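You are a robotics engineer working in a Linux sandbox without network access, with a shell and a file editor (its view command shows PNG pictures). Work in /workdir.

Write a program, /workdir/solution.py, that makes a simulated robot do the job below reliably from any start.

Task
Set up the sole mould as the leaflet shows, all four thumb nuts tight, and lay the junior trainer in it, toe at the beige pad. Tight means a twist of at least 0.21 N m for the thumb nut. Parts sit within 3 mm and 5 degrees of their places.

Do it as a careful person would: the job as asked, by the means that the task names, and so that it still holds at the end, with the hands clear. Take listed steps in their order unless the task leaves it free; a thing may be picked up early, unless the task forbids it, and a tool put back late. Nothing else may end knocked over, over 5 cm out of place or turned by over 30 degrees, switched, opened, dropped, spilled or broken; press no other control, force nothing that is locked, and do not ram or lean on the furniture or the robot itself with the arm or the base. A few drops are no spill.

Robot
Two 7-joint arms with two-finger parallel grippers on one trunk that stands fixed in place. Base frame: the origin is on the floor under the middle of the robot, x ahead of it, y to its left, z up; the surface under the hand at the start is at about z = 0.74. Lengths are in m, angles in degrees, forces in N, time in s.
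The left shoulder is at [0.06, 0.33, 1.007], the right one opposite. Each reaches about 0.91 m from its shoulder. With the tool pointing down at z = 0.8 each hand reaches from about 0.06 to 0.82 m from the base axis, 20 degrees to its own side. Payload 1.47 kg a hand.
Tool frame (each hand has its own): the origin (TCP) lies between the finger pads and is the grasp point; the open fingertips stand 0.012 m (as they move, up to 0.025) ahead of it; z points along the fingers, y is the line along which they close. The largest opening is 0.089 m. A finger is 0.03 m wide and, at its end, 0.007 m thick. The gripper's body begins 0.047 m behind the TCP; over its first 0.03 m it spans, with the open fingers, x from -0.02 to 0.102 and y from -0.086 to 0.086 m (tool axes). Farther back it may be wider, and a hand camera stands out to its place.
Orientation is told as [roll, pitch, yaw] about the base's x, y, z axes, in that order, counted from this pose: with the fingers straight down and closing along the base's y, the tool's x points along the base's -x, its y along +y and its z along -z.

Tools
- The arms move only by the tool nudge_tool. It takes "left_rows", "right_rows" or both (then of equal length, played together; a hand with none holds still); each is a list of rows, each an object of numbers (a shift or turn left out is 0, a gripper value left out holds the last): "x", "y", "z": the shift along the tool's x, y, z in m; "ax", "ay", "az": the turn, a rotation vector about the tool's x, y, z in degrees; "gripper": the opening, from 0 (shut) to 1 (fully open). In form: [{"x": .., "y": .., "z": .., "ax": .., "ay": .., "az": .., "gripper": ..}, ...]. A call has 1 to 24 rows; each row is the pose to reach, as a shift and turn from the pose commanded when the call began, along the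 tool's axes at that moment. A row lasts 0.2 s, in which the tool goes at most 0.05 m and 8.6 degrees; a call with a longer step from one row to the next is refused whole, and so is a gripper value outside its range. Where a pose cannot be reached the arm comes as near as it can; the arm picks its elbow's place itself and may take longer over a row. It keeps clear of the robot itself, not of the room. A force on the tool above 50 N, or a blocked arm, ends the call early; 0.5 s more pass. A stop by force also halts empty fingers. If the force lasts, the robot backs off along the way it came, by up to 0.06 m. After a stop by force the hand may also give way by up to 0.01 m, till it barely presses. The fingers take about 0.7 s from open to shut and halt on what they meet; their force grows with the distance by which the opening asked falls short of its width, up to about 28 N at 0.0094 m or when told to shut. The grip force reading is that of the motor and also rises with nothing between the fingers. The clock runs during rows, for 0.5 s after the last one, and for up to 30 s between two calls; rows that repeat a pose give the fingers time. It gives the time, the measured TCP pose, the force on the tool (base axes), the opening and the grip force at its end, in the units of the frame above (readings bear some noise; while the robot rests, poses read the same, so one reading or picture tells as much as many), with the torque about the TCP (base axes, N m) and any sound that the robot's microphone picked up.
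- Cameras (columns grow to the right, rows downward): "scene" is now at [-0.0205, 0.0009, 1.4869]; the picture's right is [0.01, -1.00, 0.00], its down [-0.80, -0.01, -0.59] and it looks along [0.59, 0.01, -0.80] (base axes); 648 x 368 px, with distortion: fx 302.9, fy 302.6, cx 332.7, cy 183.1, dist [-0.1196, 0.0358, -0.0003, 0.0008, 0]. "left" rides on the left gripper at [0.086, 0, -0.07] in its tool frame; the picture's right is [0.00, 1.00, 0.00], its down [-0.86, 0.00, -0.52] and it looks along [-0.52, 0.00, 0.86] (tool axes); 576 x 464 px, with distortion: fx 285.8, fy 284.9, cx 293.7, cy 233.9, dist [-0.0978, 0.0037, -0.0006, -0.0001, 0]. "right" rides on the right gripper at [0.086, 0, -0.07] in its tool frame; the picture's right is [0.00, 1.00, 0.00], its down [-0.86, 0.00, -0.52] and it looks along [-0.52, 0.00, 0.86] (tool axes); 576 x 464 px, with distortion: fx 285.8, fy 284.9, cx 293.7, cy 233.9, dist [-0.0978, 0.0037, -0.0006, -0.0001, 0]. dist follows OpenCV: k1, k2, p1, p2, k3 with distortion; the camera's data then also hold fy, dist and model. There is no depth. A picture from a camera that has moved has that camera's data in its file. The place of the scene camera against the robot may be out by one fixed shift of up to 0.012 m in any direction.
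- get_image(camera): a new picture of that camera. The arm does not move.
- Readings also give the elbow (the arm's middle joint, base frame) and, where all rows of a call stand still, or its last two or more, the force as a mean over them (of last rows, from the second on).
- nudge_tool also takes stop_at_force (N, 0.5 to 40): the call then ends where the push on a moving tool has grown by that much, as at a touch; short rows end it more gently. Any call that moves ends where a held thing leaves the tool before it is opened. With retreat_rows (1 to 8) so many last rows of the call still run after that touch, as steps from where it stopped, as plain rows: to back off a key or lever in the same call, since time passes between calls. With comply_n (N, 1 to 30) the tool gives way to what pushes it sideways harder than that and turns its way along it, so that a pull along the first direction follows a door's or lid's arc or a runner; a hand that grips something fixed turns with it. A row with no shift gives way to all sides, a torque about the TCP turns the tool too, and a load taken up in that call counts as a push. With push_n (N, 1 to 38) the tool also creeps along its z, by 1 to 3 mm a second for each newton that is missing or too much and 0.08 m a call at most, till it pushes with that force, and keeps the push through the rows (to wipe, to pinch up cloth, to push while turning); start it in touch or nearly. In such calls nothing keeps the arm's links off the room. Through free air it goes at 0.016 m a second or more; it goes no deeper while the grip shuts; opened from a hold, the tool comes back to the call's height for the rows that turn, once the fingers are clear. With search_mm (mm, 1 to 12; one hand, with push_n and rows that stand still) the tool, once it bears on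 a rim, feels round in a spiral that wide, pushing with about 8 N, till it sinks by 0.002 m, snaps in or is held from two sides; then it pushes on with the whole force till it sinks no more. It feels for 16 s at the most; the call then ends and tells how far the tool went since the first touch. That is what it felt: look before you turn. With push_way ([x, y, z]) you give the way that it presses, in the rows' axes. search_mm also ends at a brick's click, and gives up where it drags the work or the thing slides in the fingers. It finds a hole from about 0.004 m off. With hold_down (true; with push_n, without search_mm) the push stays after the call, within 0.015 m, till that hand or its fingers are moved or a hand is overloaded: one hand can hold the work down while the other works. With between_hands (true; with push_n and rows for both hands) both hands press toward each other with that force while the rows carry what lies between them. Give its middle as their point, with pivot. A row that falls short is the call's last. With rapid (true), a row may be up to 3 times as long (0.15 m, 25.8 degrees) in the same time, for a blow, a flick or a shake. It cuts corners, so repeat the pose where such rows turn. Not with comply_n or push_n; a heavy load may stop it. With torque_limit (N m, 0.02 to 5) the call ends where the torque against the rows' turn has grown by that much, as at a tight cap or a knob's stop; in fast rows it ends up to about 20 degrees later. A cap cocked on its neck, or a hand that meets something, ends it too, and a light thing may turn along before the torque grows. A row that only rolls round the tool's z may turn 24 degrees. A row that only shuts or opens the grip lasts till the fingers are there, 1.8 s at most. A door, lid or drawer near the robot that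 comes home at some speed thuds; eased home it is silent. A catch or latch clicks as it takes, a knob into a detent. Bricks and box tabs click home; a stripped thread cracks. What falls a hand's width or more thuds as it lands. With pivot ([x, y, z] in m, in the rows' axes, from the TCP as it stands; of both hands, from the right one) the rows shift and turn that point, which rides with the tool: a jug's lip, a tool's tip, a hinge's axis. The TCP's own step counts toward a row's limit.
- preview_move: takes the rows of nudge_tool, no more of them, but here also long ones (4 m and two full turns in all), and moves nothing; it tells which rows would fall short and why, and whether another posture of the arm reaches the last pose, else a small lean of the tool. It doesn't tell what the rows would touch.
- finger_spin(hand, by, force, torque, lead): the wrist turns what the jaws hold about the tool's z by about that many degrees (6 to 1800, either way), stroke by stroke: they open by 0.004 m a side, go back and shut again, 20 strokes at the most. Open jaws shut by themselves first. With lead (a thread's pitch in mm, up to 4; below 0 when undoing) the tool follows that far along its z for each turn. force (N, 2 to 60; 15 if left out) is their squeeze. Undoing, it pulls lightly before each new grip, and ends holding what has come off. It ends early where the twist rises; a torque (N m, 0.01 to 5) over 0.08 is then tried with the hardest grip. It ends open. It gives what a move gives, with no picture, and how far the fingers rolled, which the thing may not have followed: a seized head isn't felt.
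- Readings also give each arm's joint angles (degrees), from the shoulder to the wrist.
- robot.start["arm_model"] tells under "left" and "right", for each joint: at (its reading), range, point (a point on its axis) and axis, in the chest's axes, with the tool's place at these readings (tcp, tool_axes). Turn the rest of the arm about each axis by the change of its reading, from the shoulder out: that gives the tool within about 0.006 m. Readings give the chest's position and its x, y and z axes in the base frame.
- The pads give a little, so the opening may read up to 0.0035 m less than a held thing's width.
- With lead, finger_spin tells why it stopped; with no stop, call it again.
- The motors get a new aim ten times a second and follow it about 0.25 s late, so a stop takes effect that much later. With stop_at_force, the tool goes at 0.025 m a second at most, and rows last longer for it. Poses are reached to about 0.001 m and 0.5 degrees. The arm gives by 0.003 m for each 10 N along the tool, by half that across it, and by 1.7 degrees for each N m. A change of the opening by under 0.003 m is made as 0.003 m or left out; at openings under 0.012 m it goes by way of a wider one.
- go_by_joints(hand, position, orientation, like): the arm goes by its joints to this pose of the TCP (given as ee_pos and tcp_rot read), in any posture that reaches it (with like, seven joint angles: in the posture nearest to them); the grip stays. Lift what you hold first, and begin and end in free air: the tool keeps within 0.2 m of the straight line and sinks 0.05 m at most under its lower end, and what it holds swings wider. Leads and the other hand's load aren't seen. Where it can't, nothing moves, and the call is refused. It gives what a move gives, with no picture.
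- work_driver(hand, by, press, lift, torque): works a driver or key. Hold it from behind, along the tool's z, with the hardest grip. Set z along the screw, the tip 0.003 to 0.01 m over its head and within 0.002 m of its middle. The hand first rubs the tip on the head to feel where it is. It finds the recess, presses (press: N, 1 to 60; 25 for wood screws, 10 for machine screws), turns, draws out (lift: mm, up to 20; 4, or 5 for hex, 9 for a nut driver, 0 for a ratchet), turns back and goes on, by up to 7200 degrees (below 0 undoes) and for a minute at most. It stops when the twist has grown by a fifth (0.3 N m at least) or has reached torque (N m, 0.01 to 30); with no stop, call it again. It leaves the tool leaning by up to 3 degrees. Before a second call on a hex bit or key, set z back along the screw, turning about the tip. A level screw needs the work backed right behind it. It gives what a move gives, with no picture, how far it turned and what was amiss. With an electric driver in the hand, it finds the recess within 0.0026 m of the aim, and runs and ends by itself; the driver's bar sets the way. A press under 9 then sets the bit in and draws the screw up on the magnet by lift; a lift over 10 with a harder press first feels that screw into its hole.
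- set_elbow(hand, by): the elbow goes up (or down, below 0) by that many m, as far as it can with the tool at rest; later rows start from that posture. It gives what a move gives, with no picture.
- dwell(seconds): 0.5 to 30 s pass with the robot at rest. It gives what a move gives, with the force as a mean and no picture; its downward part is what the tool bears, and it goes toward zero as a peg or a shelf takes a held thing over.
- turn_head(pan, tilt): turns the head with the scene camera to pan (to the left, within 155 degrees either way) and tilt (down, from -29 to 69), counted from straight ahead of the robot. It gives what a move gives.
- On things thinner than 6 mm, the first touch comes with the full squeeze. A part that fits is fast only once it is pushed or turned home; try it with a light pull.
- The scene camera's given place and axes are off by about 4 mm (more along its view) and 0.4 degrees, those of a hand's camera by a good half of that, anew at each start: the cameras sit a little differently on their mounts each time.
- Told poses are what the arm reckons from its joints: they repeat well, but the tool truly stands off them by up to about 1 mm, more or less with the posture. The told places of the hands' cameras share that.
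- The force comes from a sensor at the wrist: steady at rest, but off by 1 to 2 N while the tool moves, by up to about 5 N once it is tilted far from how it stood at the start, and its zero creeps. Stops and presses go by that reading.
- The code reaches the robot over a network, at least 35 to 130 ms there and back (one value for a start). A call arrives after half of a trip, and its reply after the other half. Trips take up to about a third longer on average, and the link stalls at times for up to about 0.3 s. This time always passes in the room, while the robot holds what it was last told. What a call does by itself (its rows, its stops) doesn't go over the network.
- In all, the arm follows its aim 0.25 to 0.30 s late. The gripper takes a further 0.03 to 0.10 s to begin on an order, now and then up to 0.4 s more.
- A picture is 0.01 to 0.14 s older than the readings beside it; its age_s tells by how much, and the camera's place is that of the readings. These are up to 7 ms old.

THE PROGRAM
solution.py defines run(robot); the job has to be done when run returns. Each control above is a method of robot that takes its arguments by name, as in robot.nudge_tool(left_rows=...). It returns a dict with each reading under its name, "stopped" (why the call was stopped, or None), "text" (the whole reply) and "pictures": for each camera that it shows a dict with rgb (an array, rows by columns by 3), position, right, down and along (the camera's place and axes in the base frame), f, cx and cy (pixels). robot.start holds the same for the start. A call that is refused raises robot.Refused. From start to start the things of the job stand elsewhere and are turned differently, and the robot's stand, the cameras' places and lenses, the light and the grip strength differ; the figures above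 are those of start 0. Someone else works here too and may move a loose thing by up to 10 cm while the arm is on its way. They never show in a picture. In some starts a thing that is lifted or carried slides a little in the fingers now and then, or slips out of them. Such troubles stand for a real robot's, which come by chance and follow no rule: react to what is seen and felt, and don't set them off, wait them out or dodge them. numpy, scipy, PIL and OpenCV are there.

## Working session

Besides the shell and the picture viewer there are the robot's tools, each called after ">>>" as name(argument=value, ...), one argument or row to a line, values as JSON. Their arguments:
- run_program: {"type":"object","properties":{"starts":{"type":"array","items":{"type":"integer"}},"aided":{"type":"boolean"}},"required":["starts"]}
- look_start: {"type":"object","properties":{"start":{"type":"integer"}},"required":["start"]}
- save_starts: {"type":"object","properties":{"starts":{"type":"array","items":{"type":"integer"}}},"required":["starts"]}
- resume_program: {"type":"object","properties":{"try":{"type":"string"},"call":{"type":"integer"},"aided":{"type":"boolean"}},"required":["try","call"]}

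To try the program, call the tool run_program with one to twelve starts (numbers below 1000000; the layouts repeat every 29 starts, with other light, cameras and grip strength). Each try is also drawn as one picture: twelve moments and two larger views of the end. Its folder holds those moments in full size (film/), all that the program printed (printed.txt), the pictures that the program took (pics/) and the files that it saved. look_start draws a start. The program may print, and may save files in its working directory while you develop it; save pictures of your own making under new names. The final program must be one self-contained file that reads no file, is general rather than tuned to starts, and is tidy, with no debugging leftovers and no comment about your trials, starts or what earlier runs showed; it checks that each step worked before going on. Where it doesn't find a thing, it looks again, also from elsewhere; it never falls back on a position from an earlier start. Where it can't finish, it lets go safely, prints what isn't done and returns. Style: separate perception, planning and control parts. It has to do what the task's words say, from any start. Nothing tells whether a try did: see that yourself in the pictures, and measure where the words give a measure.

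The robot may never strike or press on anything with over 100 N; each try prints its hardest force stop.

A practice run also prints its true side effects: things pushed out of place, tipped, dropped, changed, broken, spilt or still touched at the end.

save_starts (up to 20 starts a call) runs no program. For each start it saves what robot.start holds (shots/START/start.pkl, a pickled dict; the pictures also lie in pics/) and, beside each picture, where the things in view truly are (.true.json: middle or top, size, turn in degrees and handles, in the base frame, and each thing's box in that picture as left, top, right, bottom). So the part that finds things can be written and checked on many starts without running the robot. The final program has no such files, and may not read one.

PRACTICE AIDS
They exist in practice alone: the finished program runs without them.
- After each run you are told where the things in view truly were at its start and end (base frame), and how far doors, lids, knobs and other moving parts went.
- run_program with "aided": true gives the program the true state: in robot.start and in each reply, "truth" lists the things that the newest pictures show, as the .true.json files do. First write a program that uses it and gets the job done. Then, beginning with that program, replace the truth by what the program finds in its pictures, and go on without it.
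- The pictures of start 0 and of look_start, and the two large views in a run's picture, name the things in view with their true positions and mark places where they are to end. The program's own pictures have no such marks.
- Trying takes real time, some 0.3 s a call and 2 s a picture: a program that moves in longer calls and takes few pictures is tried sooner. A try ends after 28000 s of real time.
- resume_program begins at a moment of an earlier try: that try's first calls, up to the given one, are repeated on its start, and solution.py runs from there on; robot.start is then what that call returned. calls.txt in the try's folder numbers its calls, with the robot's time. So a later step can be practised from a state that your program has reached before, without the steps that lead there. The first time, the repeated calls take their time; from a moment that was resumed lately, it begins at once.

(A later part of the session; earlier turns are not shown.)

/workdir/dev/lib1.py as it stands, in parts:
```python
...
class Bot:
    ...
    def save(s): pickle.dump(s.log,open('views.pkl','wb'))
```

>>> run_program(
  starts=[224,225,226,227,228,229,230,231,232,233,234,235],
)

```text
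start 224: the program ran to its end; ended at 1620 s after 871 calls; force stops 0; side effects: none; picture: runs/035_start224/film.png
truly, at the start (base frame, m): brown sole pad middle [0.484, -0.399, 0.745], turned -79.0 degrees; wall block middle [0.764, -0.251, 0.752], turned 165.0 degrees; wall block middle [0.69, 0.058, 0.752], turned -169.0 degrees; wall block middle [0.763, -0.128, 0.752], turned 40.0 degrees; wall block middle [0.895, 0.331, 0.752], turned 133.0 degrees; wall block middle [0.583, 0.418, 0.752], turned -119.0 degrees; wall block middle [0.69, 0.197, 0.752], turned 158.0 degrees; slotted cover middle [0.614, -0.228, 0.744], turned -91.0 degrees; slotted cover middle [0.625, -0.301, 0.744], turned -86.0 degrees; yellow side pad middle [0.415, -0.245, 0.765], turned -80.0 degrees; yellow side pad middle [0.443, -0.302, 0.765], turned -83.0 degrees; grey heel pad middle [0.447, 0.132, 0.761], turned -11.0 degrees; beige toe pad middle [0.592, 0.127, 0.761], turned -96.0 degrees; heel clamp plate middle [0.423, 0.343, 0.752], turned -64.0 degrees; toe clamp plate middle [0.826, 0.219, 0.743], turned -23.0 degrees; junior trainer middle [0.545, -0.543, 0.791], turned -107.0 degrees
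truly, at the end (base frame, m): brown sole pad middle [0.554, -0.09, 0.763], turned -90.0 degrees; wall block middle [0.597, -0.171, 0.77], turned 90.0 degrees; wall block middle [0.513, -0.009, 0.77], turned -90.0 degrees; wall block middle [0.598, -0.009, 0.77], turned 90.0 degrees; wall block middle [0.513, -0.171, 0.77], turned 90.0 degrees; wall block middle [0.555, -0.009, 0.77], turned -90.0 degrees; wall block middle [0.555, -0.171, 0.77], turned 90.0 degrees; slotted cover middle [0.555, -0.009, 0.786], turned -90.0 degrees; slotted cover middle [0.556, -0.171, 0.786], turned -90.0 degrees; yellow side pad middle [0.556, -0.144, 0.783], turned -90.0 degrees; yellow side pad middle [0.554, -0.036, 0.783], turned -90.0 degrees; grey heel pad middle [0.434, -0.091, 0.779], turned -90.0 degrees; beige toe pad middle [0.676, -0.09, 0.779], turned -90.0 degrees; heel clamp plate middle [0.434, -0.091, 0.803], turned -90.0 degrees; toe clamp plate middle [0.676, -0.09, 0.803], turned -90.0 degrees; junior trainer middle [0.556, -0.091, 0.819], turned -90.0 degrees
The mould is set up and the trainer lies in it.

start 225: the program ran to its end; ended at 1236 s after 730 calls; force stops 0; side effects: none; picture: runs/035_start225/film.png
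truly, at the start (base frame, m): brown sole pad middle [0.495, -0.19, 0.745], turned -90.0 degrees; wall block middle [0.826, 0.47, 0.752], turned -169.0 degrees; wall block middle [0.754, 0.405, 0.752], turned -44.0 degrees; wall block middle [0.736, 0.671, 0.752], turned -73.0 degrees; wall block middle [0.488, 0.621, 0.752], turned 132.0 degrees; wall block middle [0.666, 0.279, 0.752], turned -20.0 degrees; wall block middle [0.669, 0.334, 0.752], turned 45.0 degrees; slotted cover middle [0.67, -0.069, 0.744], turned 112.0 degrees; slotted cover middle [0.833, -0.249, 0.744], turned 127.0 degrees; yellow side pad middle [0.481, -0.057, 0.765], turned -95.0 degrees; yellow side pad middle [0.453, -0.123, 0.765], turned -93.0 degrees; grey heel pad middle [0.417, 0.318, 0.761], turned 15.0 degrees; beige toe pad middle [0.563, 0.312, 0.761], turned -80.0 degrees; heel clamp plate middle [0.408, 0.457, 0.75], turned -176.0 degrees; toe clamp plate middle [0.658, 0.519, 0.743], turned -55.0 degrees; junior trainer middle [0.507, -0.358, 0.791], turned -135.0 degrees
truly, at the end (base frame, m): brown sole pad middle [0.556, 0.11, 0.763], turned -90.0 degrees; wall block middle [0.514, 0.029, 0.77], turned 90.0 degrees; wall block middle [0.556, 0.029, 0.77], turned -90.0 degrees; wall block middle [0.598, 0.19, 0.77], turned -90.0 degrees; wall block middle [0.555, 0.191, 0.77], turned 90.0 degrees; wall block middle [0.598, 0.029, 0.77], turned -90.0 degrees; wall block middle [0.514, 0.19, 0.77], turned 90.0 degrees; slotted cover middle [0.555, 0.029, 0.786], turned 90.0 degrees; slotted cover middle [0.556, 0.191, 0.786], turned 90.0 degrees; yellow side pad middle [0.554, 0.056, 0.783], turned -90.0 degrees; yellow side pad middle [0.554, 0.164, 0.783], turned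 -90.0 degrees; grey heel pad middle [0.434, 0.109, 0.779], turned -91.0 degrees; beige toe pad middle [0.676, 0.109, 0.779], turned -90.0 degrees; heel clamp plate middle [0.434, 0.109, 0.803], turned -90.0 degrees; toe clamp plate middle [0.675, 0.11, 0.803], turned -90.0 degrees; junior trainer middle [0.555, 0.108, 0.819], turned -90.0 degrees
The mould is set up and the trainer lies in it.

start 226: the program ran to its end; ended at 1161 s after 630 calls; force stops 0; side effects: none; picture: runs/035_start226/film.png
truly, at the start (base frame, m): brown sole pad middle [0.492, -0.238, 0.745], turned -97.0 degrees; wall block middle [0.738, 0.249, 0.752], turned -163.0 degrees; wall block middle [0.722, 0.557, 0.752], turned -114.0 degrees; wall block middle [0.806, 0.337, 0.752], turned -14.0 degrees; wall block middle [0.702, 0.333, 0.752], turned 147.0 degrees; wall block middle [0.581, 0.572, 0.752], turned 44.0 degrees; wall block middle [0.742, 0.413, 0.752], turned -80.0 degrees; slotted cover middle [0.622, -0.101, 0.744], turned -103.0 degrees; slotted cover middle [0.752, -0.044, 0.744], turned -2.0 degrees; yellow side pad middle [0.428, -0.079, 0.765], turned -96.0 degrees; yellow side pad middle [0.434, -0.156, 0.765], turned -88.0 degrees; grey heel pad middle [0.414, 0.255, 0.761], turned 9.0 degrees; beige toe pad middle [0.561, 0.256, 0.761], turned -74.0 degrees; heel clamp plate middle [0.429, 0.513, 0.75], turned 166.0 degrees; toe clamp plate middle [0.601, 0.424, 0.755], turned -88.0 degrees; junior trainer middle [0.481, -0.389, 0.791], turned -111.0 degrees
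truly, at the end (base frame, m): brown sole pad middle [0.556, 0.06, 0.763], turned -90.0 degrees; wall block middle [0.597, -0.021, 0.77], turned -90.0 degrees; wall block middle [0.597, 0.141, 0.77], turned -91.0 degrees; wall block middle [0.513, -0.021, 0.77], turned -90.0 degrees; wall block middle [0.555, -0.021, 0.77], turned 90.0 degrees; wall block middle [0.513, 0.141, 0.77], turned 90.0 degrees; wall block middle [0.555, 0.141, 0.77], turned -90.0 degrees; slotted cover middle [0.555, -0.021, 0.786], turned -90.0 degrees; slotted cover middle [0.556, 0.142, 0.786], turned -90.0 degrees; yellow side pad middle [0.556, 0.113, 0.783], turned -90.0 degrees; yellow side pad middle [0.556, 0.006, 0.783], turned -90.0 degrees; grey heel pad middle [0.434, 0.059, 0.779], turned -90.0 degrees; beige toe pad middle [0.676, 0.06, 0.779], turned -90.0 degrees; heel clamp plate middle [0.433, 0.06, 0.803], turned -90.0 degrees; toe clamp plate middle [0.677, 0.06, 0.803], turned -90.0 degrees; junior trainer middle [0.556, 0.061, 0.819], turned -90.0 degrees
The mould is set up and the trainer lies in it.

start 227: the program ran to its end; ended at 1477 s after 739 calls; force stops 0; side effects: none; picture: runs/035_start227/film.png
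truly, at the start (base frame, m): brown sole pad middle [0.538, -0.225, 0.745], turned -89.0 degrees; wall block middle [0.771, 0.352, 0.752], turned -175.0 degrees; wall block middle [0.722, 0.247, 0.752], turned -180.0 degrees; wall block middle [0.866, 0.33, 0.752], turned -48.0 degrees; wall block middle [0.753, 0.307, 0.752], turned 90.0 degrees; wall block middle [0.808, 0.447, 0.752], turned 115.0 degrees; wall block middle [0.415, 0.354, 0.752], turned 171.0 degrees; slotted cover middle [0.726, -0.085, 0.744], turned 101.0 degrees; slotted cover middle [0.646, -0.152, 0.744], turned -88.0 degrees; yellow side pad middle [0.494, -0.078, 0.765], turned -96.0 degrees; yellow side pad middle [0.476, -0.141, 0.765], turned -75.0 degrees; grey heel pad middle [0.452, 0.231, 0.761], turned -160.0 degrees; beige toe pad middle [0.617, 0.229, 0.761], turned 169.0 degrees; heel clamp plate middle [0.512, 0.516, 0.75], turned -24.0 degrees; toe clamp plate middle [0.703, 0.583, 0.743], turned 148.0 degrees; junior trainer middle [0.557, -0.409, 0.791], turned -58.0 degrees
truly, at the end (base frame, m): brown sole pad middle [0.605, 0.06, 0.763], turned -90.0 degrees; wall block middle [0.563, -0.021, 0.77], turned 90.0 degrees; wall block middle [0.605, 0.141, 0.77], turned 90.0 degrees; wall block middle [0.563, 0.14, 0.77], turned 90.0 degrees; wall block middle [0.647, -0.021, 0.77], turned 90.0 degrees; wall block middle [0.647, 0.142, 0.77], turned 90.0 degrees; wall block middle [0.605, -0.02, 0.77], turned 90.0 degrees; slotted cover middle [0.605, 0.141, 0.786], turned 90.0 degrees; slotted cover middle [0.605, -0.021, 0.786], turned -90.0 degrees; yellow side pad middle [0.605, 0.006, 0.783], turned -90.0 degrees; yellow side pad middle [0.605, 0.114, 0.783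], turned -90.0 degrees; grey heel pad middle [0.484, 0.061, 0.779], turned -90.0 degrees; beige toe pad middle [0.726, 0.061, 0.779], turned -90.0 degrees; heel clamp plate middle [0.484, 0.059, 0.803], turned -90.0 degrees; toe clamp plate middle [0.726, 0.061, 0.803], turned -90.0 degrees; junior trainer middle [0.605, 0.06, 0.819], turned -90.0 degrees
The mould is set up and the trainer lies in it.

start 228: the program ran to its end; ended at 1267 s after 678 calls; force stops 0; side effects: none; picture: runs/035_start228/film.png
truly, at the start (base frame, m): brown sole pad middle [0.545, -0.19, 0.745], turned -90.0 degrees; wall block middle [0.732, 0.278, 0.752], turned 126.0 degrees; wall block middle [0.801, 0.296, 0.752], turned -122.0 degrees; wall block middle [0.817, 0.471, 0.752], turned -17.0 degrees; wall block middle [0.724, 0.372, 0.752], turned -84.0 degrees; wall block middle [0.777, 0.35, 0.752], turned 142.0 degrees; wall block middle [0.68, 0.57, 0.752], turned -73.0 degrees; slotted cover middle [0.806, -0.068, 0.744], turned 175.0 degrees; slotted cover middle [0.66, -0.112, 0.744], turned -96.0 degrees; yellow side pad middle [0.559, -0.053, 0.765], turned -94.0 degrees; yellow side pad middle [0.484, -0.108, 0.765], turned -85.0 degrees; grey heel pad middle [0.467, 0.308, 0.761], turned -46.0 degrees; beige toe pad middle [0.615, 0.319, 0.761], turned -88.0 degrees; heel clamp plate middle [0.476, 0.587, 0.743], turned 56.0 degrees; toe clamp plate middle [0.687, 0.474, 0.755], turned -90.0 degrees; junior trainer middle [0.6, -0.379, 0.791], turned 174.0 degrees
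truly, at the end (base frame, m): brown sole pad middle [0.606, 0.11, 0.763], turned -90.0 degrees; wall block middle [0.605, 0.029, 0.77], turned 90.0 degrees; wall block middle [0.563, 0.19, 0.77], turned -90.0 degrees; wall block middle [0.563, 0.029, 0.77], turned -90.0 degrees; wall block middle [0.605, 0.191, 0.77], turned -90.0 degrees; wall block middle [0.647, 0.029, 0.77], turned 90.0 degrees; wall block middle [0.647, 0.191, 0.77], turned -90.0 degrees; slotted cover middle [0.605, 0.191, 0.786], turned 90.0 degrees; slotted cover middle [0.605, 0.029, 0.786], turned -90.0 degrees; yellow side pad middle [0.605, 0.055, 0.783], turned -90.0 degrees; yellow side pad middle [0.605, 0.164, 0.783], turned -90.0 degrees; grey heel pad middle [0.484, 0.109, 0.779], turned -91.0 degrees; beige toe pad middle [0.727, 0.11, 0.779], turned -90.0 degrees; heel clamp plate middle [0.484, 0.109, 0.803], turned -90.0 degrees; toe clamp plate middle [0.727, 0.11, 0.803], turned -90.0 degrees; junior trainer middle [0.606, 0.109, 0.819], turned -90.0 degrees
The mould is set up and the trainer lies in it.

start 229: the program ran to its end; ended at 1281 s after 691 calls; force stops 0; side effects: none; picture: runs/035_start229/film.png
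truly, at the start (base frame, m): brown sole pad middle [0.509, -0.287, 0.745], turned -88.0 degrees; wall block middle [0.774, 0.063, 0.752], turned 145.0 degrees; wall block middle [0.719, 0.229, 0.752], turned -34.0 degrees; wall block middle [0.712, 0.171, 0.752], turned -166.0 degrees; wall block middle [0.81, 0.327, 0.752], turned -134.0 degrees; wall block middle [0.665, 0.546, 0.752], turned -100.0 degrees; wall block middle [0.666, 0.456, 0.752], turned 15.0 degrees; slotted cover middle [0.672, -0.149, 0.744], turned -96.0 degrees; slotted cover middle [0.642, -0.215, 0.744], turned -91.0 degrees; yellow side pad middle [0.473, -0.133, 0.765], turned -92.0 degrees; yellow side pad middle [0.414, -0.2, 0.765], turned -91.0 degrees; grey heel pad middle [0.443, 0.198, 0.761], turned -14.0 degrees; beige toe pad middle [0.593, 0.19, 0.761], turned -75.0 degrees; heel clamp plate middle [0.425, 0.37, 0.755], turned -69.0 degrees; toe clamp plate middle [0.612, 0.338, 0.757], turned -177.0 degrees; junior trainer middle [0.497, -0.448, 0.791], turned 119.0 degrees
truly, at the end (base frame, m): brown sole pad middle [0.555, 0.01, 0.763], turned -90.0 degrees; wall block middle [0.513, 0.091, 0.77], turned 90.0 degrees; wall block middle [0.555, -0.071, 0.77], turned -90.0 degrees; wall block middle [0.597, -0.071, 0.77], turned -90.0 degrees; wall block middle [0.597, 0.091, 0.77], turned -90.0 degrees; wall block middle [0.554, 0.091, 0.77], turned -90.0 degrees; wall block middle [0.513, -0.071, 0.77], turned -90.0 degrees; slotted cover middle [0.555, -0.071, 0.786], turned -90.0 degrees; slotted cover middle [0.555, 0.091, 0.786], turned -90.0 degrees; yellow side pad middle [0.555, -0.044, 0.783], turned -90.0 degrees; yellow side pad middle [0.555, 0.064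, 0.783], turned -90.0 degrees; grey heel pad middle [0.433, 0.01, 0.779], turned -90.0 degrees; beige toe pad middle [0.676, 0.01, 0.779], turned -90.0 degrees; heel clamp plate middle [0.433, 0.01, 0.803], turned -90.0 degrees; toe clamp plate middle [0.676, 0.011, 0.803], turned -90.0 degrees; junior trainer middle [0.554, 0.009, 0.819], turned -90.0 degrees
The mould is set up and the trainer lies in it.

start 230: the program ran to its end; ended at 1142 s after 636 calls; force stops 0; side effects: none; picture: runs/035_start230/film.png
truly, at the start (base frame, m): brown sole pad middle [0.484, -0.387, 0.745], turned -91.0 degrees; wall block middle [0.736, 0.105, 0.752], turned 121.0 degrees; wall block middle [0.351, 0.044, 0.752], turned 17.0 degrees; wall block middle [0.779, -0.057, 0.752], turned -171.0 degrees; wall block middle [0.654, 0.39, 0.752], turned 136.0 degrees; wall block middle [0.814, 0.364, 0.752], turned 64.0 degrees; wall block middle [0.384, 0.387, 0.752], turned 74.0 degrees; slotted cover middle [0.769, -0.182, 0.744], turned -3.0 degrees; slotted cover middle [0.613, -0.266, 0.744], turned -113.0 degrees; yellow side pad middle [0.428, -0.253, 0.765], turned 103.0 degrees; yellow side pad middle [0.441, -0.315, 0.765], turned -84.0 degrees; grey heel pad middle [0.461, 0.105, 0.761], turned -1.0 degrees; beige toe pad middle [0.641, 0.115, 0.761], turned -92.0 degrees; heel clamp plate middle [0.438, 0.24, 0.755], turned 4.0 degrees; toe clamp plate middle [0.779, 0.23, 0.743], turned -71.0 degrees; junior trainer middle [0.505, -0.561, 0.791], turned -40.0 degrees
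truly, at the end (base frame, m): brown sole pad middle [0.555, -0.09, 0.763], turned -90.0 degrees; wall block middle [0.555, -0.171, 0.77], turned 90.0 degrees; wall block middle [0.597, -0.171, 0.77], turned -90.0 degrees; wall block middle [0.514, -0.171, 0.77], turned -90.0 degrees; wall block middle [0.555, -0.009, 0.77], turned 90.0 degrees; wall block middle [0.597, -0.009, 0.77], turned 91.0 degrees; wall block middle [0.513, -0.009, 0.77], turned 90.0 degrees; slotted cover middle [0.556, -0.171, 0.786], turned -90.0 degrees; slotted cover middle [0.555, -0.01, 0.786], turned -90.0 degrees; yellow side pad middle [0.555, -0.144, 0.783], turned 90.0 degrees; yellow side pad middle [0.555, -0.036, 0.783], turned -90.0 degrees; grey heel pad middle [0.434, -0.091, 0.779], turned -90.0 degrees; beige toe pad middle [0.676, -0.091, 0.779], turned -90.0 degrees; heel clamp plate middle [0.434, -0.09, 0.803], turned -90.0 degrees; toe clamp plate middle [0.677, -0.09, 0.803], turned -90.0 degrees; junior trainer middle [0.555, -0.091, 0.819], turned -90.0 degrees
The mould is set up and the trainer lies in it.

start 231: the program ran to its end; ended at 1081 s after 602 calls; force stops 0; side effects: none; picture: runs/035_start231/film.png
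truly, at the start (base frame, m): brown sole pad middle [0.514, -0.285, 0.745], turned -84.0 degrees; wall block middle [0.892, 0.228, 0.752], turned 104.0 degrees; wall block middle [0.774, 0.222, 0.752], turned 106.0 degrees; wall block middle [0.653, 0.548, 0.752], turned 121.0 degrees; wall block middle [0.732, 0.405, 0.752], turned -140.0 degrees; wall block middle [0.795, 0.366, 0.752], turned -174.0 degrees; wall block middle [0.75, 0.473, 0.752], turned 119.0 degrees; slotted cover middle [0.614, -0.142, 0.744], turned -89.0 degrees; slotted cover middle [0.622, -0.2, 0.744], turned -95.0 degrees; yellow side pad middle [0.414, -0.158, 0.765], turned -86.0 degrees; yellow side pad middle [0.442, -0.204, 0.765], turned -90.0 degrees; grey heel pad middle [0.433, 0.216, 0.761], turned -92.0 degrees; beige toe pad middle [0.606, 0.213, 0.761], turned -83.0 degrees; heel clamp plate middle [0.411, 0.391, 0.752], turned 78.0 degrees; toe clamp plate middle [0.579, 0.406, 0.755], turned 45.0 degrees; junior trainer middle [0.494, -0.468, 0.791], turned -11.0 degrees
truly, at the end (base frame, m): brown sole pad middle [0.555, 0.009, 0.763], turned -90.0 degrees; wall block middle [0.513, 0.09, 0.77], turned 90.0 degrees; wall block middle [0.554, -0.071, 0.77], turned 90.0 degrees; wall block middle [0.555, 0.09, 0.77], turned 90.0 degrees; wall block middle [0.597, -0.072, 0.77], turned -90.0 degrees; wall block middle [0.513, -0.072, 0.77], turned 90.0 degrees; wall block middle [0.597, 0.091, 0.77], turned 90.0 degrees; slotted cover middle [0.555, 0.09, 0.786], turned -90.0 degrees; slotted cover middle [0.555, -0.072, 0.786], turned -90.0 degrees; yellow side pad middle [0.555, -0.044, 0.783], turned -90.0 degrees; yellow side pad middle [0.556, 0.064, 0.783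], turned -90.0 degrees; grey heel pad middle [0.434, 0.009, 0.779], turned -90.0 degrees; beige toe pad middle [0.677, 0.009, 0.779], turned -90.0 degrees; heel clamp plate middle [0.434, 0.009, 0.803], turned -90.0 degrees; toe clamp plate middle [0.676, 0.01, 0.803], turned -90.0 degrees; junior trainer middle [0.555, 0.009, 0.819], turned -90.0 degrees
The mould is set up and the trainer lies in it.

start 232: the program ran to its end; ended at 1223 s after 631 calls; force stops 0; side effects: none; picture: runs/035_start232/film.png
truly, at the start (base frame, m): brown sole pad middle [0.495, -0.24, 0.745], turned -90.0 degrees; wall block middle [0.766, 0.233, 0.752], turned 3.0 degrees; wall block middle [0.767, 0.29, 0.752], turned -146.0 degrees; wall block middle [0.889, 0.321, 0.752], turned -23.0 degrees; wall block middle [0.502, 0.534, 0.752], turned -100.0 degrees; wall block middle [0.351, 0.391, 0.752], turned -170.0 degrees; wall block middle [0.833, 0.401, 0.752], turned -77.0 degrees; slotted cover middle [0.759, -0.054, 0.744], turned 175.0 degrees; slotted cover middle [0.623, -0.115, 0.744], turned -102.0 degrees; yellow side pad middle [0.419, -0.109, 0.765], turned -99.0 degrees; yellow side pad middle [0.433, -0.17, 0.765], turned -87.0 degrees; grey heel pad middle [0.397, 0.288, 0.761], turned 179.0 degrees; beige toe pad middle [0.599, 0.27, 0.761], turned -138.0 degrees; heel clamp plate middle [0.441, 0.424, 0.755], turned -92.0 degrees; toe clamp plate middle [0.637, 0.567, 0.743], turned -27.0 degrees; junior trainer middle [0.575, -0.391, 0.791], turned -59.0 degrees
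truly, at the end (base frame, m): brown sole pad middle [0.555, 0.06, 0.763], turned -90.0 degrees; wall block middle [0.512, -0.021, 0.77], turned -90.0 degrees; wall block middle [0.597, -0.021, 0.77], turned -90.0 degrees; wall block middle [0.513, 0.141, 0.77], turned -90.0 degrees; wall block middle [0.555, 0.141, 0.77], turned -90.0 degrees; wall block middle [0.555, -0.021, 0.77], turned 90.0 degrees; wall block middle [0.597, 0.141, 0.77], turned -90.0 degrees; slotted cover middle [0.555, 0.141, 0.786], turned 90.0 degrees; slotted cover middle [0.554, -0.021, 0.786], turned -90.0 degrees; yellow side pad middle [0.556, 0.114, 0.783], turned -90.0 degrees; yellow side pad middle [0.555, 0.006, 0.783], turned -90.0 degrees; grey heel pad middle [0.434, 0.06, 0.779], turned -90.0 degrees; beige toe pad middle [0.676, 0.06, 0.779], turned -90.0 degrees; heel clamp plate middle [0.434, 0.06, 0.803], turned -90.0 degrees; toe clamp plate middle [0.676, 0.059, 0.803], turned -90.0 degrees; junior trainer middle [0.556, 0.06, 0.819], turned -90.0 degrees
The mould is set up and the trainer lies in it.

start 233: the program ran to its end; ended at 1163 s after 636 calls; force stops 0; side effects: none; picture: runs/035_start233/film.png
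truly, at the start (base frame, m): brown sole pad middle [0.483, -0.291, 0.745], turned -93.0 degrees; wall block middle [0.692, 0.318, 0.752], turned 67.0 degrees; wall block middle [0.756, -0.091, 0.752], turned -32.0 degrees; wall block middle [0.743, 0.188, 0.752], turned 126.0 degrees; wall block middle [0.661, 0.481, 0.752], turned 2.0 degrees; wall block middle [0.794, 0.362, 0.752], turned 157.0 degrees; wall block middle [0.674, 0.403, 0.752], turned 47.0 degrees; slotted cover middle [0.631, -0.137, 0.744], turned -91.0 degrees; slotted cover middle [0.655, -0.198, 0.744], turned 89.0 degrees; yellow side pad middle [0.419, -0.143, 0.765], turned -79.0 degrees; yellow side pad middle [0.467, -0.21, 0.765], turned -91.0 degrees; grey heel pad middle [0.443, 0.217, 0.761], turned 93.0 degrees; beige toe pad middle [0.589, 0.211, 0.761], turned -107.0 degrees; heel clamp plate middle [0.395, 0.423, 0.754], turned 83.0 degrees; toe clamp plate middle [0.56, 0.43, 0.753], turned -17.0 degrees; junior trainer middle [0.471, -0.427, 0.791], turned -77.0 degrees
truly, at the end (base frame, m): brown sole pad middle [0.555, 0.01, 0.763], turned -90.0 degrees; wall block middle [0.597, 0.091, 0.77], turned 90.0 degrees; wall block middle [0.514, -0.072, 0.77], turned -90.0 degrees; wall block middle [0.556, -0.072, 0.77], turned 90.0 degrees; wall block middle [0.555, 0.091, 0.77], turned -90.0 degrees; wall block middle [0.596, -0.071, 0.77], turned 90.0 degrees; wall block middle [0.513, 0.091, 0.77], turned 90.0 degrees; slotted cover middle [0.556, 0.091, 0.786], turned -90.0 degrees; slotted cover middle [0.555, -0.071, 0.786], turned 90.0 degrees; yellow side pad middle [0.555, 0.064, 0.783], turned -90.0 degrees; yellow side pad middle [0.555, -0.044, 0.783],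 turned -90.0 degrees; grey heel pad middle [0.433, 0.01, 0.779], turned -90.0 degrees; beige toe pad middle [0.676, 0.009, 0.779], turned -90.0 degrees; heel clamp plate middle [0.434, 0.009, 0.803], turned -90.0 degrees; toe clamp plate middle [0.677, 0.01, 0.803], turned -90.0 degrees; junior trainer middle [0.554, 0.01, 0.819], turned -90.0 degrees
The mould is set up and the trainer lies in it.

start 234: the program ran to its end; ended at 1035 s after 577 calls; force stops 0; side effects: none; picture: runs/035_start234/film.png
truly, at the start (base frame, m): brown sole pad middle [0.474, -0.208, 0.745], turned -100.0 degrees; wall block middle [0.732, 0.274, 0.752], turned -149.0 degrees; wall block middle [0.71, 0.583, 0.752], turned -4.0 degrees; wall block middle [0.771, 0.124, 0.752], turned 27.0 degrees; wall block middle [0.592, 0.585, 0.752], turned -42.0 degrees; wall block middle [0.529, 0.615, 0.752], turned 49.0 degrees; wall block middle [0.754, 0.417, 0.752], turned -101.0 degrees; slotted cover middle [0.627, -0.055, 0.744], turned -96.0 degrees; slotted cover middle [0.628, -0.12, 0.744], turned -91.0 degrees; yellow side pad middle [0.433, -0.042, 0.765], turned -85.0 degrees; yellow side pad middle [0.454, -0.113, 0.765], turned -102.0 degrees; grey heel pad middle [0.417, 0.312, 0.761], turned -77.0 degrees; beige toe pad middle [0.619, 0.286, 0.761], turned 87.0 degrees; heel clamp plate middle [0.41, 0.527, 0.754], turned 103.0 degrees; toe clamp plate middle [0.593, 0.448, 0.755], turned 27.0 degrees; junior trainer middle [0.546, -0.351, 0.791], turned 103.0 degrees
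truly, at the end (base frame, m): brown sole pad middle [0.555, 0.11, 0.763], turned -90.0 degrees; wall block middle [0.513, 0.028, 0.77], turned -90.0 degrees; wall block middle [0.597, 0.191, 0.77], turned -90.0 degrees; wall block middle [0.597, 0.029, 0.77], turned 90.0 degrees; wall block middle [0.555, 0.191, 0.77], turned -90.0 degrees; wall block middle [0.513, 0.191, 0.77], turned 90.0 degrees; wall block middle [0.555, 0.029, 0.77], turned -90.0 degrees; slotted cover middle [0.555, 0.029, 0.786], turned -90.0 degrees; slotted cover middle [0.555, 0.191, 0.786], turned -90.0 degrees; yellow side pad middle [0.555, 0.164, 0.783], turned -90.0 degrees; yellow side pad middle [0.556, 0.056, 0.783], turned -90.0 degrees; grey heel pad middle [0.433, 0.11, 0.779], turned -90.0 degrees; beige toe pad middle [0.676, 0.109, 0.779], turned -90.0 degrees; heel clamp plate middle [0.434, 0.11, 0.803], turned -90.0 degrees; toe clamp plate middle [0.676, 0.109, 0.803], turned -90.0 degrees; junior trainer middle [0.554, 0.111, 0.819], turned -90.0 degrees
The mould is set up and the trainer lies in it.

start 235: the program ran to its end; ended at 1392 s after 708 calls; force stops 0; side effects: none; picture: runs/035_start235/film.png
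truly, at the start (base frame, m): brown sole pad middle [0.485, -0.292, 0.745], turned -87.0 degrees; wall block middle [0.534, 0.478, 0.752], turned 71.0 degrees; wall block middle [0.749, 0.006, 0.752], turned 7.0 degrees; wall block middle [0.689, 0.179, 0.752], turned -46.0 degrees; wall block middle [0.696, 0.449, 0.752], turned -7.0 degrees; wall block middle [0.694, 0.279, 0.752], turned -10.0 degrees; wall block middle [0.778, 0.4, 0.752], turned -141.0 degrees; slotted cover middle [0.624, -0.156, 0.744], turned -81.0 degrees; slotted cover middle [0.676, -0.216, 0.744], turned 92.0 degrees; yellow side pad middle [0.421, -0.153, 0.765], turned -95.0 degrees; yellow side pad middle [0.461, -0.218, 0.765], turned -93.0 degrees; grey heel pad middle [0.412, 0.189, 0.761], turned -102.0 degrees; beige toe pad middle [0.561, 0.21, 0.761], turned -159.0 degrees; heel clamp plate middle [0.4, 0.428, 0.755], turned -92.0 degrees; toe clamp plate middle [0.544, 0.367, 0.755], turned 170.0 degrees; junior trainer middle [0.634, -0.468, 0.791], turned -147.0 degrees
truly, at the end (base frame, m): brown sole pad middle [0.555, 0.011, 0.763], turned -90.0 degrees; wall block middle [0.597, 0.091, 0.77], turned 91.0 degrees; wall block middle [0.513, 0.091, 0.77], turned -90.0 degrees; wall block middle [0.555, -0.071, 0.77], turned -90.0 degrees; wall block middle [0.554, 0.09, 0.77], turned -90.0 degrees; wall block middle [0.597, -0.071, 0.77], turned -90.0 degrees; wall block middle [0.513, -0.072, 0.77], turned 90.0 degrees; slotted cover middle [0.555, -0.071, 0.786], turned -90.0 degrees; slotted cover middle [0.555, 0.092, 0.786], turned 90.0 degrees; yellow side pad middle [0.555, -0.043, 0.783], turned -90.0 degrees; yellow side pad middle [0.556, 0.064, 0.783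], turned -90.0 degrees; grey heel pad middle [0.433, 0.01, 0.779], turned -90.0 degrees; beige toe pad middle [0.676, 0.01, 0.779], turned -90.0 degrees; heel clamp plate middle [0.435, 0.01, 0.803], turned -90.0 degrees; toe clamp plate middle [0.677, 0.011, 0.803], turned -90.0 degrees; junior trainer middle [0.555, 0.01, 0.819], turned -90.0 degrees
The mould is set up and the trainer lies in it.
```

View /workdir/runs/035_start224/film.png

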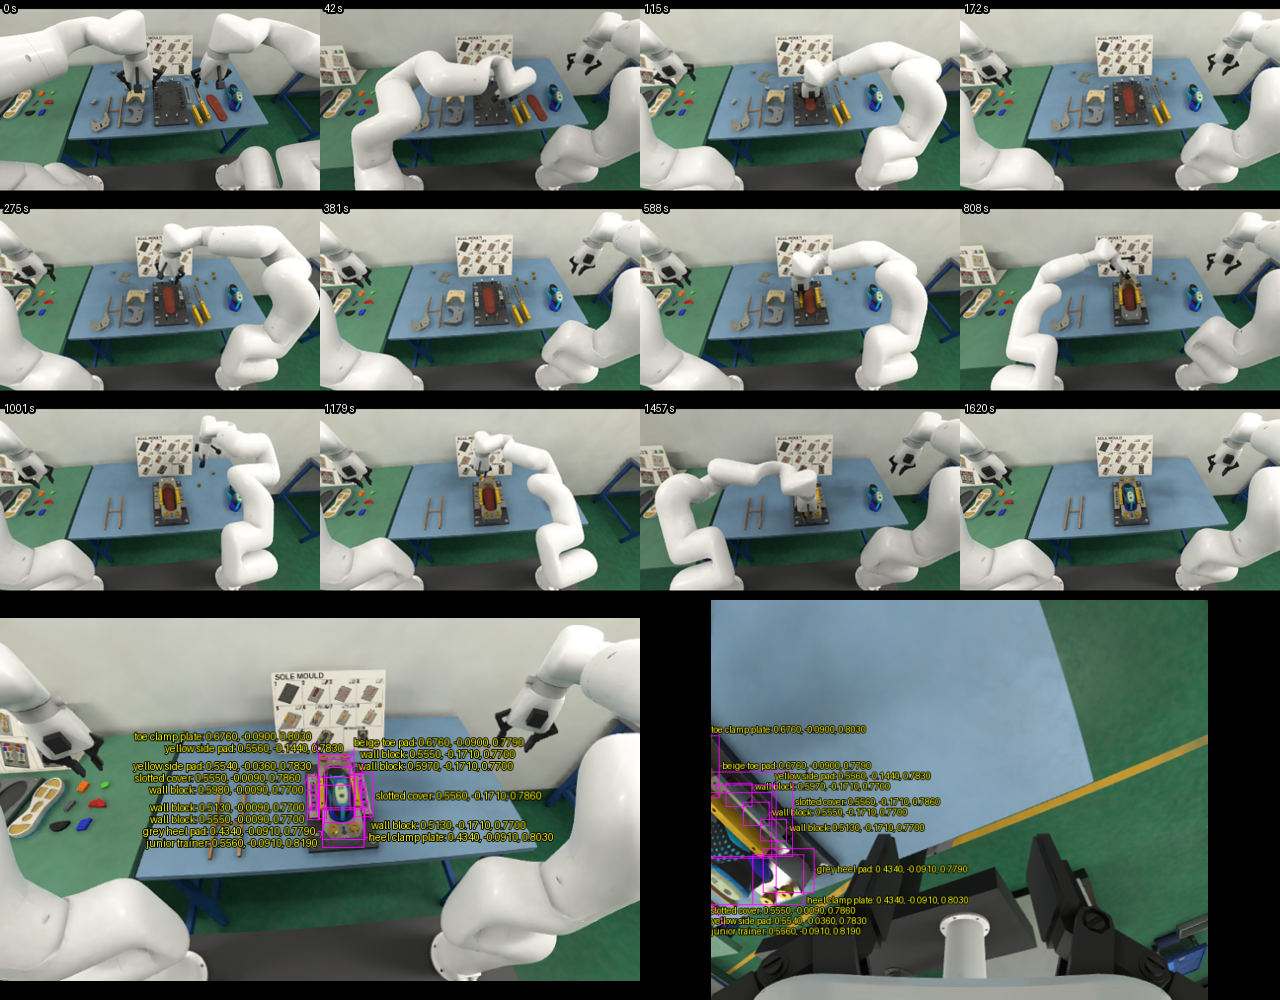

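```bash
cd /workdir; cp solution.py dev/solution_good_035.py; cp -r dev/parts dev/parts_035; ls runs/035_start224; ls runs/035_start224/film; head -30 runs/035_start224/calls.txt; cat dev/seq.py; cat runs/035_start224/printed.txt
```

```text
calls.txt
film
film.png
pics
printed.txt
solution.py
00_0s.png
01_42s.png
02_115s.png
03_172s.png
04_275s.png
05_381s.png
06_588s.png
07_808s.png
08_1001s.png
09_1179s.png
10_1457s.png
11_1620s.png
1 5.5 s nudge_tool
2 8.1 s nudge_tool
3 10.1 s go_by_joints
4 15.4 s nudge_tool
5 18.8 s nudge_tool
6 18.8 s get_image
7 20.4 s nudge_tool
8 20.5 s get_image
9 22.1 s nudge_tool
10 22.1 s get_image
11 30.6 s nudge_tool
12 33.7 s nudge_tool
13 33.8 s get_image
14 36.5 s nudge_tool
15 36.5 s get_image
16 39.5 s nudge_tool
17 39.5 s get_image
18 42.5 s nudge_tool
19 42.5 s get_image
20 45.1 s nudge_tool
21 45.1 s get_image
22 55.5 s nudge_tool
23 57.9 s nudge_tool
24 57.9 s get_image
25 59.6 s nudge_tool
26 59.7 s get_image
27 61.7 s nudge_tool
28 61.8 s get_image
29 67.3 s nudge_tool
30 69.9 s nudge_tool
import sys,json,glob,os
run=sys.argv[1]; d='/workdir/runs/'+run
L=[l.split() for l in open(d+'/calls.txt')]
fs=sorted((f for f in glob.glob(f'{d}/pics/*.json') if '/000_' not in f),key=lambda f:int(os.path.basename(f).split('_')[0]))
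prev=0; buf=[]; k=0
for l in L:
    n,t,name=int(l[0]),float(l[1]),l[3]
    if name=='get_image':
        f=fs[k]; k+=1; j=json.load(open(f))
        print(n,f'{t:.0f}s',os.path.basename(f).split('_')[1][0],[round(v,3) for v in j['position']],'<-',' '.join(buf)); buf=[]
    else: buf.append(f'{t-prev:.1f}' + ('J' if name!='nudge_tool' else ''))
    prev=t
print(buf)
The mould is set up and the trainer lies in it.
```

```bash
cd /workdir; python3 - <<'E'
import glob,os,json,numpy as np
from PIL import Image, ImageDraw
ims=[]
for s in range(224,236):
    d=f'runs/035_start{s}'
    f=sorted(glob.glob(d+'/film/*.png'))[-1]
    im=Image.open(f).convert('RGB')
    fs=sorted((f for f in glob.glob(f'{d}/pics/*.png')),key=lambda f:int(os.path.basename(f).split('_')[0]))
    last=Image.open(fs[-1]).convert('RGB').resize((432,348))
    ImageDraw.Draw(last).text((5,5),str(s),fill=(255,255,0))
    ims.append(last); print(s,im.size,len(fs))
W=Image.new('RGB',(432*4,348*3))
for i,im in enumerate(ims): W.paste(im,(432*(i%4),348*(i//4)))
W.save('tmp/ends035.png')
E
python3 dev/seq.py 035_start224 | cut -c1-170 | sed -n 14,200p
```

```text
224 (640, 400) 200
225 (640, 400) 155
226 (640, 400) 131
227 (640, 400) 126
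228 (640, 400) 132
229 (640, 400) 146
230 (640, 400) 132
231 (640, 400) 130
232 (640, 400) 126
233 (640, 400) 127
234 (640, 400) 126
235 (640, 400) 155
35 76s r [0.601, -0.067, 0.96] <- 3.0
37 78s r [0.511, -0.05, 1.01] <- 2.8
39 81s r [0.533, -0.149, 0.988] <- 2.5
41 103s r [0.526, -0.392, 0.936] <- 22.0
43 105s r [0.526, -0.391, 0.876] <- 1.8
49 115s r [0.596, -0.09, 0.886] <- 0.8 3.0 1.7 1.3 3.5
52 118s r [0.596, -0.09, 0.853] <- 1.0 1.8
55 121s r [0.596, -0.091, 0.898] <- 1.0 1.4
58 129s l [0.657, 0.376, 0.928] <- 4.9 3.4
60 131s l [0.656, 0.376, 0.869] <- 1.8
66 140s l [0.639, -0.01, 0.895] <- 0.8 1.8 1.1 1.4 4.0
69 143s l [0.64, -0.009, 0.866] <- 1.0 2.2
72 146s l [0.639, -0.009, 0.911] <- 1.0 1.4
74 150s l [0.723, 0.276, 0.928] <- 4.1
76 152s l [0.723, 0.275, 0.869] <- 1.8
82 160s l [0.638, -0.171, 0.896] <- 0.8 1.8 0.9 1.4 3.5
85 163s l [0.639, -0.171, 0.866] <- 1.0 2.1
88 166s l [0.639, -0.171, 0.91] <- 1.0 1.4
91 177s r [0.773, -0.211, 0.949] <- 6.1 5.4
93 179s r [0.778, -0.196, 0.892] <- 1.8
99 188s r [0.653, -0.172, 0.941] <- 0.8 1.7 1.2 1.4 3.7
102 192s r [0.655, -0.172, 0.888] <- 1.4 2.1
105 194s r [0.654, -0.171, 0.934] <- 1.0 1.3
108 204s l [0.697, 0.017, 0.949] <- 4.2 5.1
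110 206s l [0.699, 0.001, 0.895] <- 1.9
119 218s l [0.609, -0.001, 1.013] <- 0.8 1.8 1.1 1.5 0.8 1.1 1.4 3.4
121 222s l [0.779, 0.018, 1.013] <- 4.8
123 227s l [0.677, 0.157, 1.014] <- 4.9
126 265s r [0.545, -0.189, 1.043] <- 34.0 4.0
128 270s r [0.641, -0.047, 1.043] <- 4.8
130 275s r [0.47, -0.035, 1.042] <- 4.8
134 291s l [0.691, -0.019, 0.944] <- 8.8 2.1 4.4
136 293s l [0.689, -0.019, 0.886] <- 2.6
145 308s l [0.642, 0.365, 0.882] <- 1.5 3.2 1.0 1.3 3.5 1.7 1.0 1.4
147 311s l [0.704, 0.33, 0.864] <- 2.9
149 313s l [0.677, 0.345, 0.814] <- 1.9
158 326s l [0.551, 0.437, 0.922] <- 0.8 2.2 1.2 1.5 4.7 0.9 1.0 1.3
160 332s l [0.675, 0.469, 0.902] <- 5.6
162 334s l [0.66, 0.461, 0.845] <- 1.9
168 342s l [0.618, -0.01, 0.897] <- 0.8 1.8 1.0 1.3 3.7
171 346s l [0.617, -0.009, 0.845] <- 1.4 2.0
174 348s l [0.617, -0.009, 0.89] <- 1.0 1.4
177 358s r [0.786, -0.161, 0.978] <- 5.0 4.6
179 360s r [0.798, -0.172, 0.915] <- 1.9
185 369s r [0.653, -0.01, 0.942] <- 0.8 3.0 0.9 1.4 3.2
188 373s r [0.653, -0.009, 0.89] <- 1.4 2.1
191 375s r [0.653, -0.009, 0.935] <- 1.0 1.3
194 385s l [0.845, 0.287, 0.944] <- 5.1 4.2
196 387s l [0.882, 0.32, 0.909] <- 1.9
205 398s l [0.739, 0.13, 0.935] <- 0.8 1.5 1.0 1.4 2.6 1.8 0.9 1.4
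207 401s l [0.78, 0.199, 0.941] <- 3.0
209 404s l [0.784, 0.206, 0.882] <- 2.6
215 414s l [0.584, -0.171, 0.932] <- 1.6 1.8 1.1 1.4 3.6
217 415s l [0.585, -0.172, 0.935] <- 1.7
220 419s l [0.585, -0.171, 0.883] <- 1.4 2.2
223 422s l [0.585, -0.171, 0.928] <- 1.2 1.4
226 430s r [0.709, -0.295, 0.912] <- 5.6 3.4
228 433s r [0.708, -0.296, 0.853] <- 2.0
234 440s r [0.639, -0.172, 0.908] <- 0.8 1.4 1.1 1.4 2.2
237 443s r [0.639, -0.171, 0.879] <- 0.9 2.0
240 445s r [0.639, -0.171, 0.924] <- 1.0 1.3
242 448s r [0.699, -0.232, 0.957] <- 2.6
244 450s r [0.698, -0.23, 0.896] <- 2.0
250 459s r [0.698, -0.229, 0.956] <- 0.8 3.6 0.8 1.7 2.4
252 461s r [0.698, -0.229, 0.896] <- 2.0
258 470s r [0.718, -0.231, 0.945] <- 0.8 3.6 0.8 1.8 2.3
260 472s r [0.71, -0.23, 0.886] <- 2.0
266 482s r [0.718, -0.231, 0.946] <- 0.8 3.6 0.8 1.8 2.4
268 484s r [0.709, -0.23, 0.886] <- 2.0
274 494s r [0.675, -0.23, 0.97] <- 0.9 3.9 0.7 1.8 2.6
276 496s r [0.685, -0.23, 0.909] <- 2.0
282 506s r [0.675, -0.229, 0.969] <- 0.8 3.7 0.8 1.9 2.4
284 508s r [0.684, -0.23, 0.909] <- 2.0
290 518s r [0.735, -0.23, 0.931] <- 0.8 3.8 0.7 1.8 2.8
292 520s r [0.719, -0.23, 0.875] <- 2.6
298 531s r [0.734, -0.23, 0.931] <- 1.5 3.8 0.7 1.8 2.4
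300 533s r [0.718, -0.23, 0.873] <- 2.0
306 543s r [0.66, -0.009, 0.886] <- 0.8 3.6 1.1 1.4 3.0
309 546s r [0.66, -0.01, 0.856] <- 1.0 2.0
312 548s r [0.659, -0.01, 0.901] <- 1.0 1.4
314 551s r [0.497, -0.23, 0.955] <- 3.0
316 553s r [0.498, -0.229, 0.895] <- 1.8
322 561s r [0.64, -0.144, 0.943] <- 0.8 2.0 1.1 1.4 2.4
325 565s r [0.639, -0.144, 0.889] <- 1.4 2.3
328 567s r [0.639, -0.144, 0.934] <- 1.0 1.3
330 570s r [0.526, -0.293, 0.954] <- 2.5
332 572s r [0.526, -0.293, 0.894] <- 1.9
338 580s r [0.638, -0.036, 0.943] <- 0.8 2.0 1.0 1.3 3.5
347 590s r [0.64, -0.036, 0.901] <- 1.4 1.8 0.8 1.3 0.7 1.3 0.8 1.2
351 594s r [0.638, -0.036, 0.889] <- 1.0 0.7 2.4
354 596s r [0.638, -0.036, 0.934] <- 1.0 1.4
356 600s r [0.619, 0.188, 0.953] <- 4.4
358 603s r [0.62, 0.196, 0.894] <- 2.7
369 626s l [0.513, 0.063, 1.014] <- 1.6 2.0 1.6 1.9 0.6 1.3 1.4 5.0 6.1 1.7
371 631s l [0.682, 0.089, 1.014] <- 4.9
373 636s l [0.575, 0.223, 1.014] <- 4.8
377 647s r [0.546, -0.189, 1.042] <- 4.5 2.1J 3.8
379 652s r [0.643, -0.048, 1.042] <- 4.8
381 657s r [0.472, -0.035, 1.043] <- 4.8
386 674s r [0.617, 0.178, 0.952] <- 7.6 1.3 2.4J 5.5
388 676s r [0.619, 0.186, 0.893] <- 2.6
394 685s r [0.697, -0.018, 0.969] <- 1.6 1.8 1.7 1.5 2.6
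397 691s r [0.698, -0.017, 0.888] <- 1.0 4.7
400 694s r [0.697, -0.017, 0.933] <- 1.0 1.3
403 703s l [0.525, 0.092, 0.94] <- 5.1 4.1
405 705s l [0.525, 0.094, 0.879] <- 1.8
411 714s l [0.411, -0.176, 0.957] <- 0.8 1.7 1.5 1.4 3.8
420 726s l [0.411, -0.175, 0.875] <- 1.0 1.7 1.3 1.2 1.0 1.1 0.7 4.2
423 729s l [0.41, -0.175, 0.921] <- 1.0 1.4
425 733s l [0.836, 0.241, 0.938] <- 4.4
427 736s l [0.864, 0.228, 0.888] <- 2.6
436 750s l [0.687, 0.151, 1.014] <- 1.6 1.6 1.6 1.7 0.8 1.1 1.4 4.6
438 755s l [0.846, 0.215, 1.013] <- 4.8
440 760s l [0.711, 0.321, 1.013] <- 4.8
443 771s r [0.546, -0.189, 1.043] <- 6.6 4.0
445 776s r [0.642, -0.047, 1.044] <- 4.8
447 780s r [0.471, -0.035, 1.043] <- 4.8
451 795s l [0.836, 0.239, 0.939] <- 9.2 1.3 4.2
453 798s l [0.864, 0.227, 0.887] <- 2.6
459 808s l [0.7, -0.123, 0.971] <- 1.5 1.4 1.5 1.3 3.8
461 811s l [0.7, -0.122, 0.974] <- 2.9
464 814s l [0.7, -0.121, 0.938] <- 1.1 2.6
467 817s l [0.699, -0.121, 0.98] <- 1.0 1.3
469 821s l [0.435, 0.27, 0.921] <- 4.3
471 823s l [0.438, 0.267, 0.863] <- 1.8
481 836s l [0.354, 0.163, 1.013] <- 0.8 1.3 1.5 1.4 1.6 0.8 1.4 1.3 3.0
483 841s l [0.52, 0.207, 1.013] <- 4.8
485 846s l [0.399, 0.327, 1.014] <- 4.8
489 859s r [0.545, -0.19, 1.044] <- 6.8 2.2J 4.3
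491 864s r [0.641, -0.047, 1.044] <- 4.8
496 877s r [0.47, -0.035, 1.042] <- 3.8 2.5J 5.4 1.4
500 893s l [0.433, 0.177, 0.902] <- 9.2 1.4 4.6
502 894s l [0.434, 0.188, 0.841] <- 1.9
508 903s l [0.408, -0.176, 0.932] <- 0.8 1.4 1.7 1.5 3.4
511 907s l [0.409, -0.176, 0.892] <- 1.0 2.6
514 909s l [0.408, -0.176, 0.937] <- 1.0 1.4
517 918s r [0.546, -0.189, 1.042] <- 5.1 3.6
519 923s r [0.642, -0.047, 1.042] <- 4.9
521 928s r [0.47, -0.035, 1.042] <- 4.9
523 938s r [0.775, -0.247, 0.923] <- 9.8
525 940s r [0.778, -0.25, 0.865] <- 2.6
531 951s r [0.383, 0.021, 0.938] <- 1.6 2.0 1.5 1.3 3.8
534 954s r [0.384, 0.021, 0.911] <- 1.0 2.2
537 956s r [0.384, 0.021, 0.957] <- 1.0 1.3
539 960s r [0.755, -0.319, 0.922] <- 4.0
541 963s r [0.753, -0.317, 0.864] <- 2.6
547 973s r [0.405, -0.035, 0.938] <- 1.5 1.8 0.9 1.4 4.0
550 976s r [0.406, -0.036, 0.912] <- 0.9 2.1
553 978s r [0.406, -0.036, 0.957] <- 1.0 1.3
555 982s r [0.798, -0.425, 0.935] <- 4.1
557 985s r [0.804, -0.42, 0.877] <- 2.5
568 1003s r [0.686, -0.394, 1.013] <- 1.6 1.9 1.0 1.4 1.7 0.8 1.2 1.3 5.5 1.3
570 1008s r [0.831, -0.303, 1.012] <- 4.8
572 1013s r [0.68, -0.223, 1.013] <- 4.8
575 1022s r [0.546, -0.189, 1.043] <- 6.5 2.6
577 1027s r [0.642, -0.047, 1.042] <- 4.9
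579 1032s r [0.471, -0.035, 1.043] <- 4.9
581 1042s r [0.647, -0.393, 0.94] <- 10.7
583 1044s r [0.674, -0.351, 0.905] <- 2.0
592 1058s r [0.697, -0.301, 0.822] <- 0.8 2.0 1.1 1.4 4.9 1.4 0.9 1.4
596 1068s l [0.489, -0.301, 0.949] <- 3.4 5.8 0.8
598 1070s l [0.538, -0.301, 0.915] <- 1.9
611 1099s r [0.522, -0.391, 1.013] <- 0.8 2.3 1.0 1.4 5.4 0.8 1.2 1.3 5.5 1.9 2.3J 4.4
613 1104s r [0.666, -0.3, 1.013] <- 4.8
615 1108s r [0.513, -0.221, 1.013] <- 4.8
618 1118s r [0.547, -0.189, 1.043] <- 7.1 2.6
620 1123s r [0.642, -0.048, 1.043] <- 4.9
622 1128s r [0.471, -0.035, 1.043] <- 4.8
624 1136s r [0.671, -0.301, 0.923] <- 8.1
626 1139s r [0.672, -0.302, 0.864] <- 2.5
632 1148s r [0.7, -0.042, 0.938] <- 1.5 2.0 1.2 1.3 3.0
635 1151s r [0.701, -0.043, 0.912] <- 1.0 1.8
638 1153s r [0.7, -0.043, 0.957] <- 1.0 1.3
640 1158s r [0.852, -0.485, 0.945] <- 4.3
642 1159s r [0.869, -0.485, 0.891] <- 1.8
648 1168s r [0.75, -0.024, 0.962] <- 0.8 2.0 1.1 1.4 3.8
651 1171s r [0.75, -0.025, 0.936] <- 1.0 1.7
654 1174s r [0.75, -0.025, 0.982] <- 1.0 1.3
855 1596s r [0.605, -0.566, 0.996] <- 5.8 2.0 0.7 0.8 1.5 3.3 1.0 3.6 1.4 4.2 1.0 3.3 1.5 3.5 0.9 3.4 1.5 3.3 1.0 3.4 1.4 3.4 1.2 3.4 1.5 3.4 0.9 3.4 1.5 3.6 1.0 3.3 1.5 
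857 1598s r [0.606, -0.563, 0.937] <- 1.9
862 1605s r [0.604, -0.564, 0.928] <- 0.8 3.2 1.6 1.4
864 1610s r [0.618, -0.092, 0.979] <- 4.3
867 1614s r [0.618, -0.092, 0.92] <- 1.0 3.4
870 1616s r [0.619, -0.092, 0.974] <- 1.1 1.4
['3.9']
```

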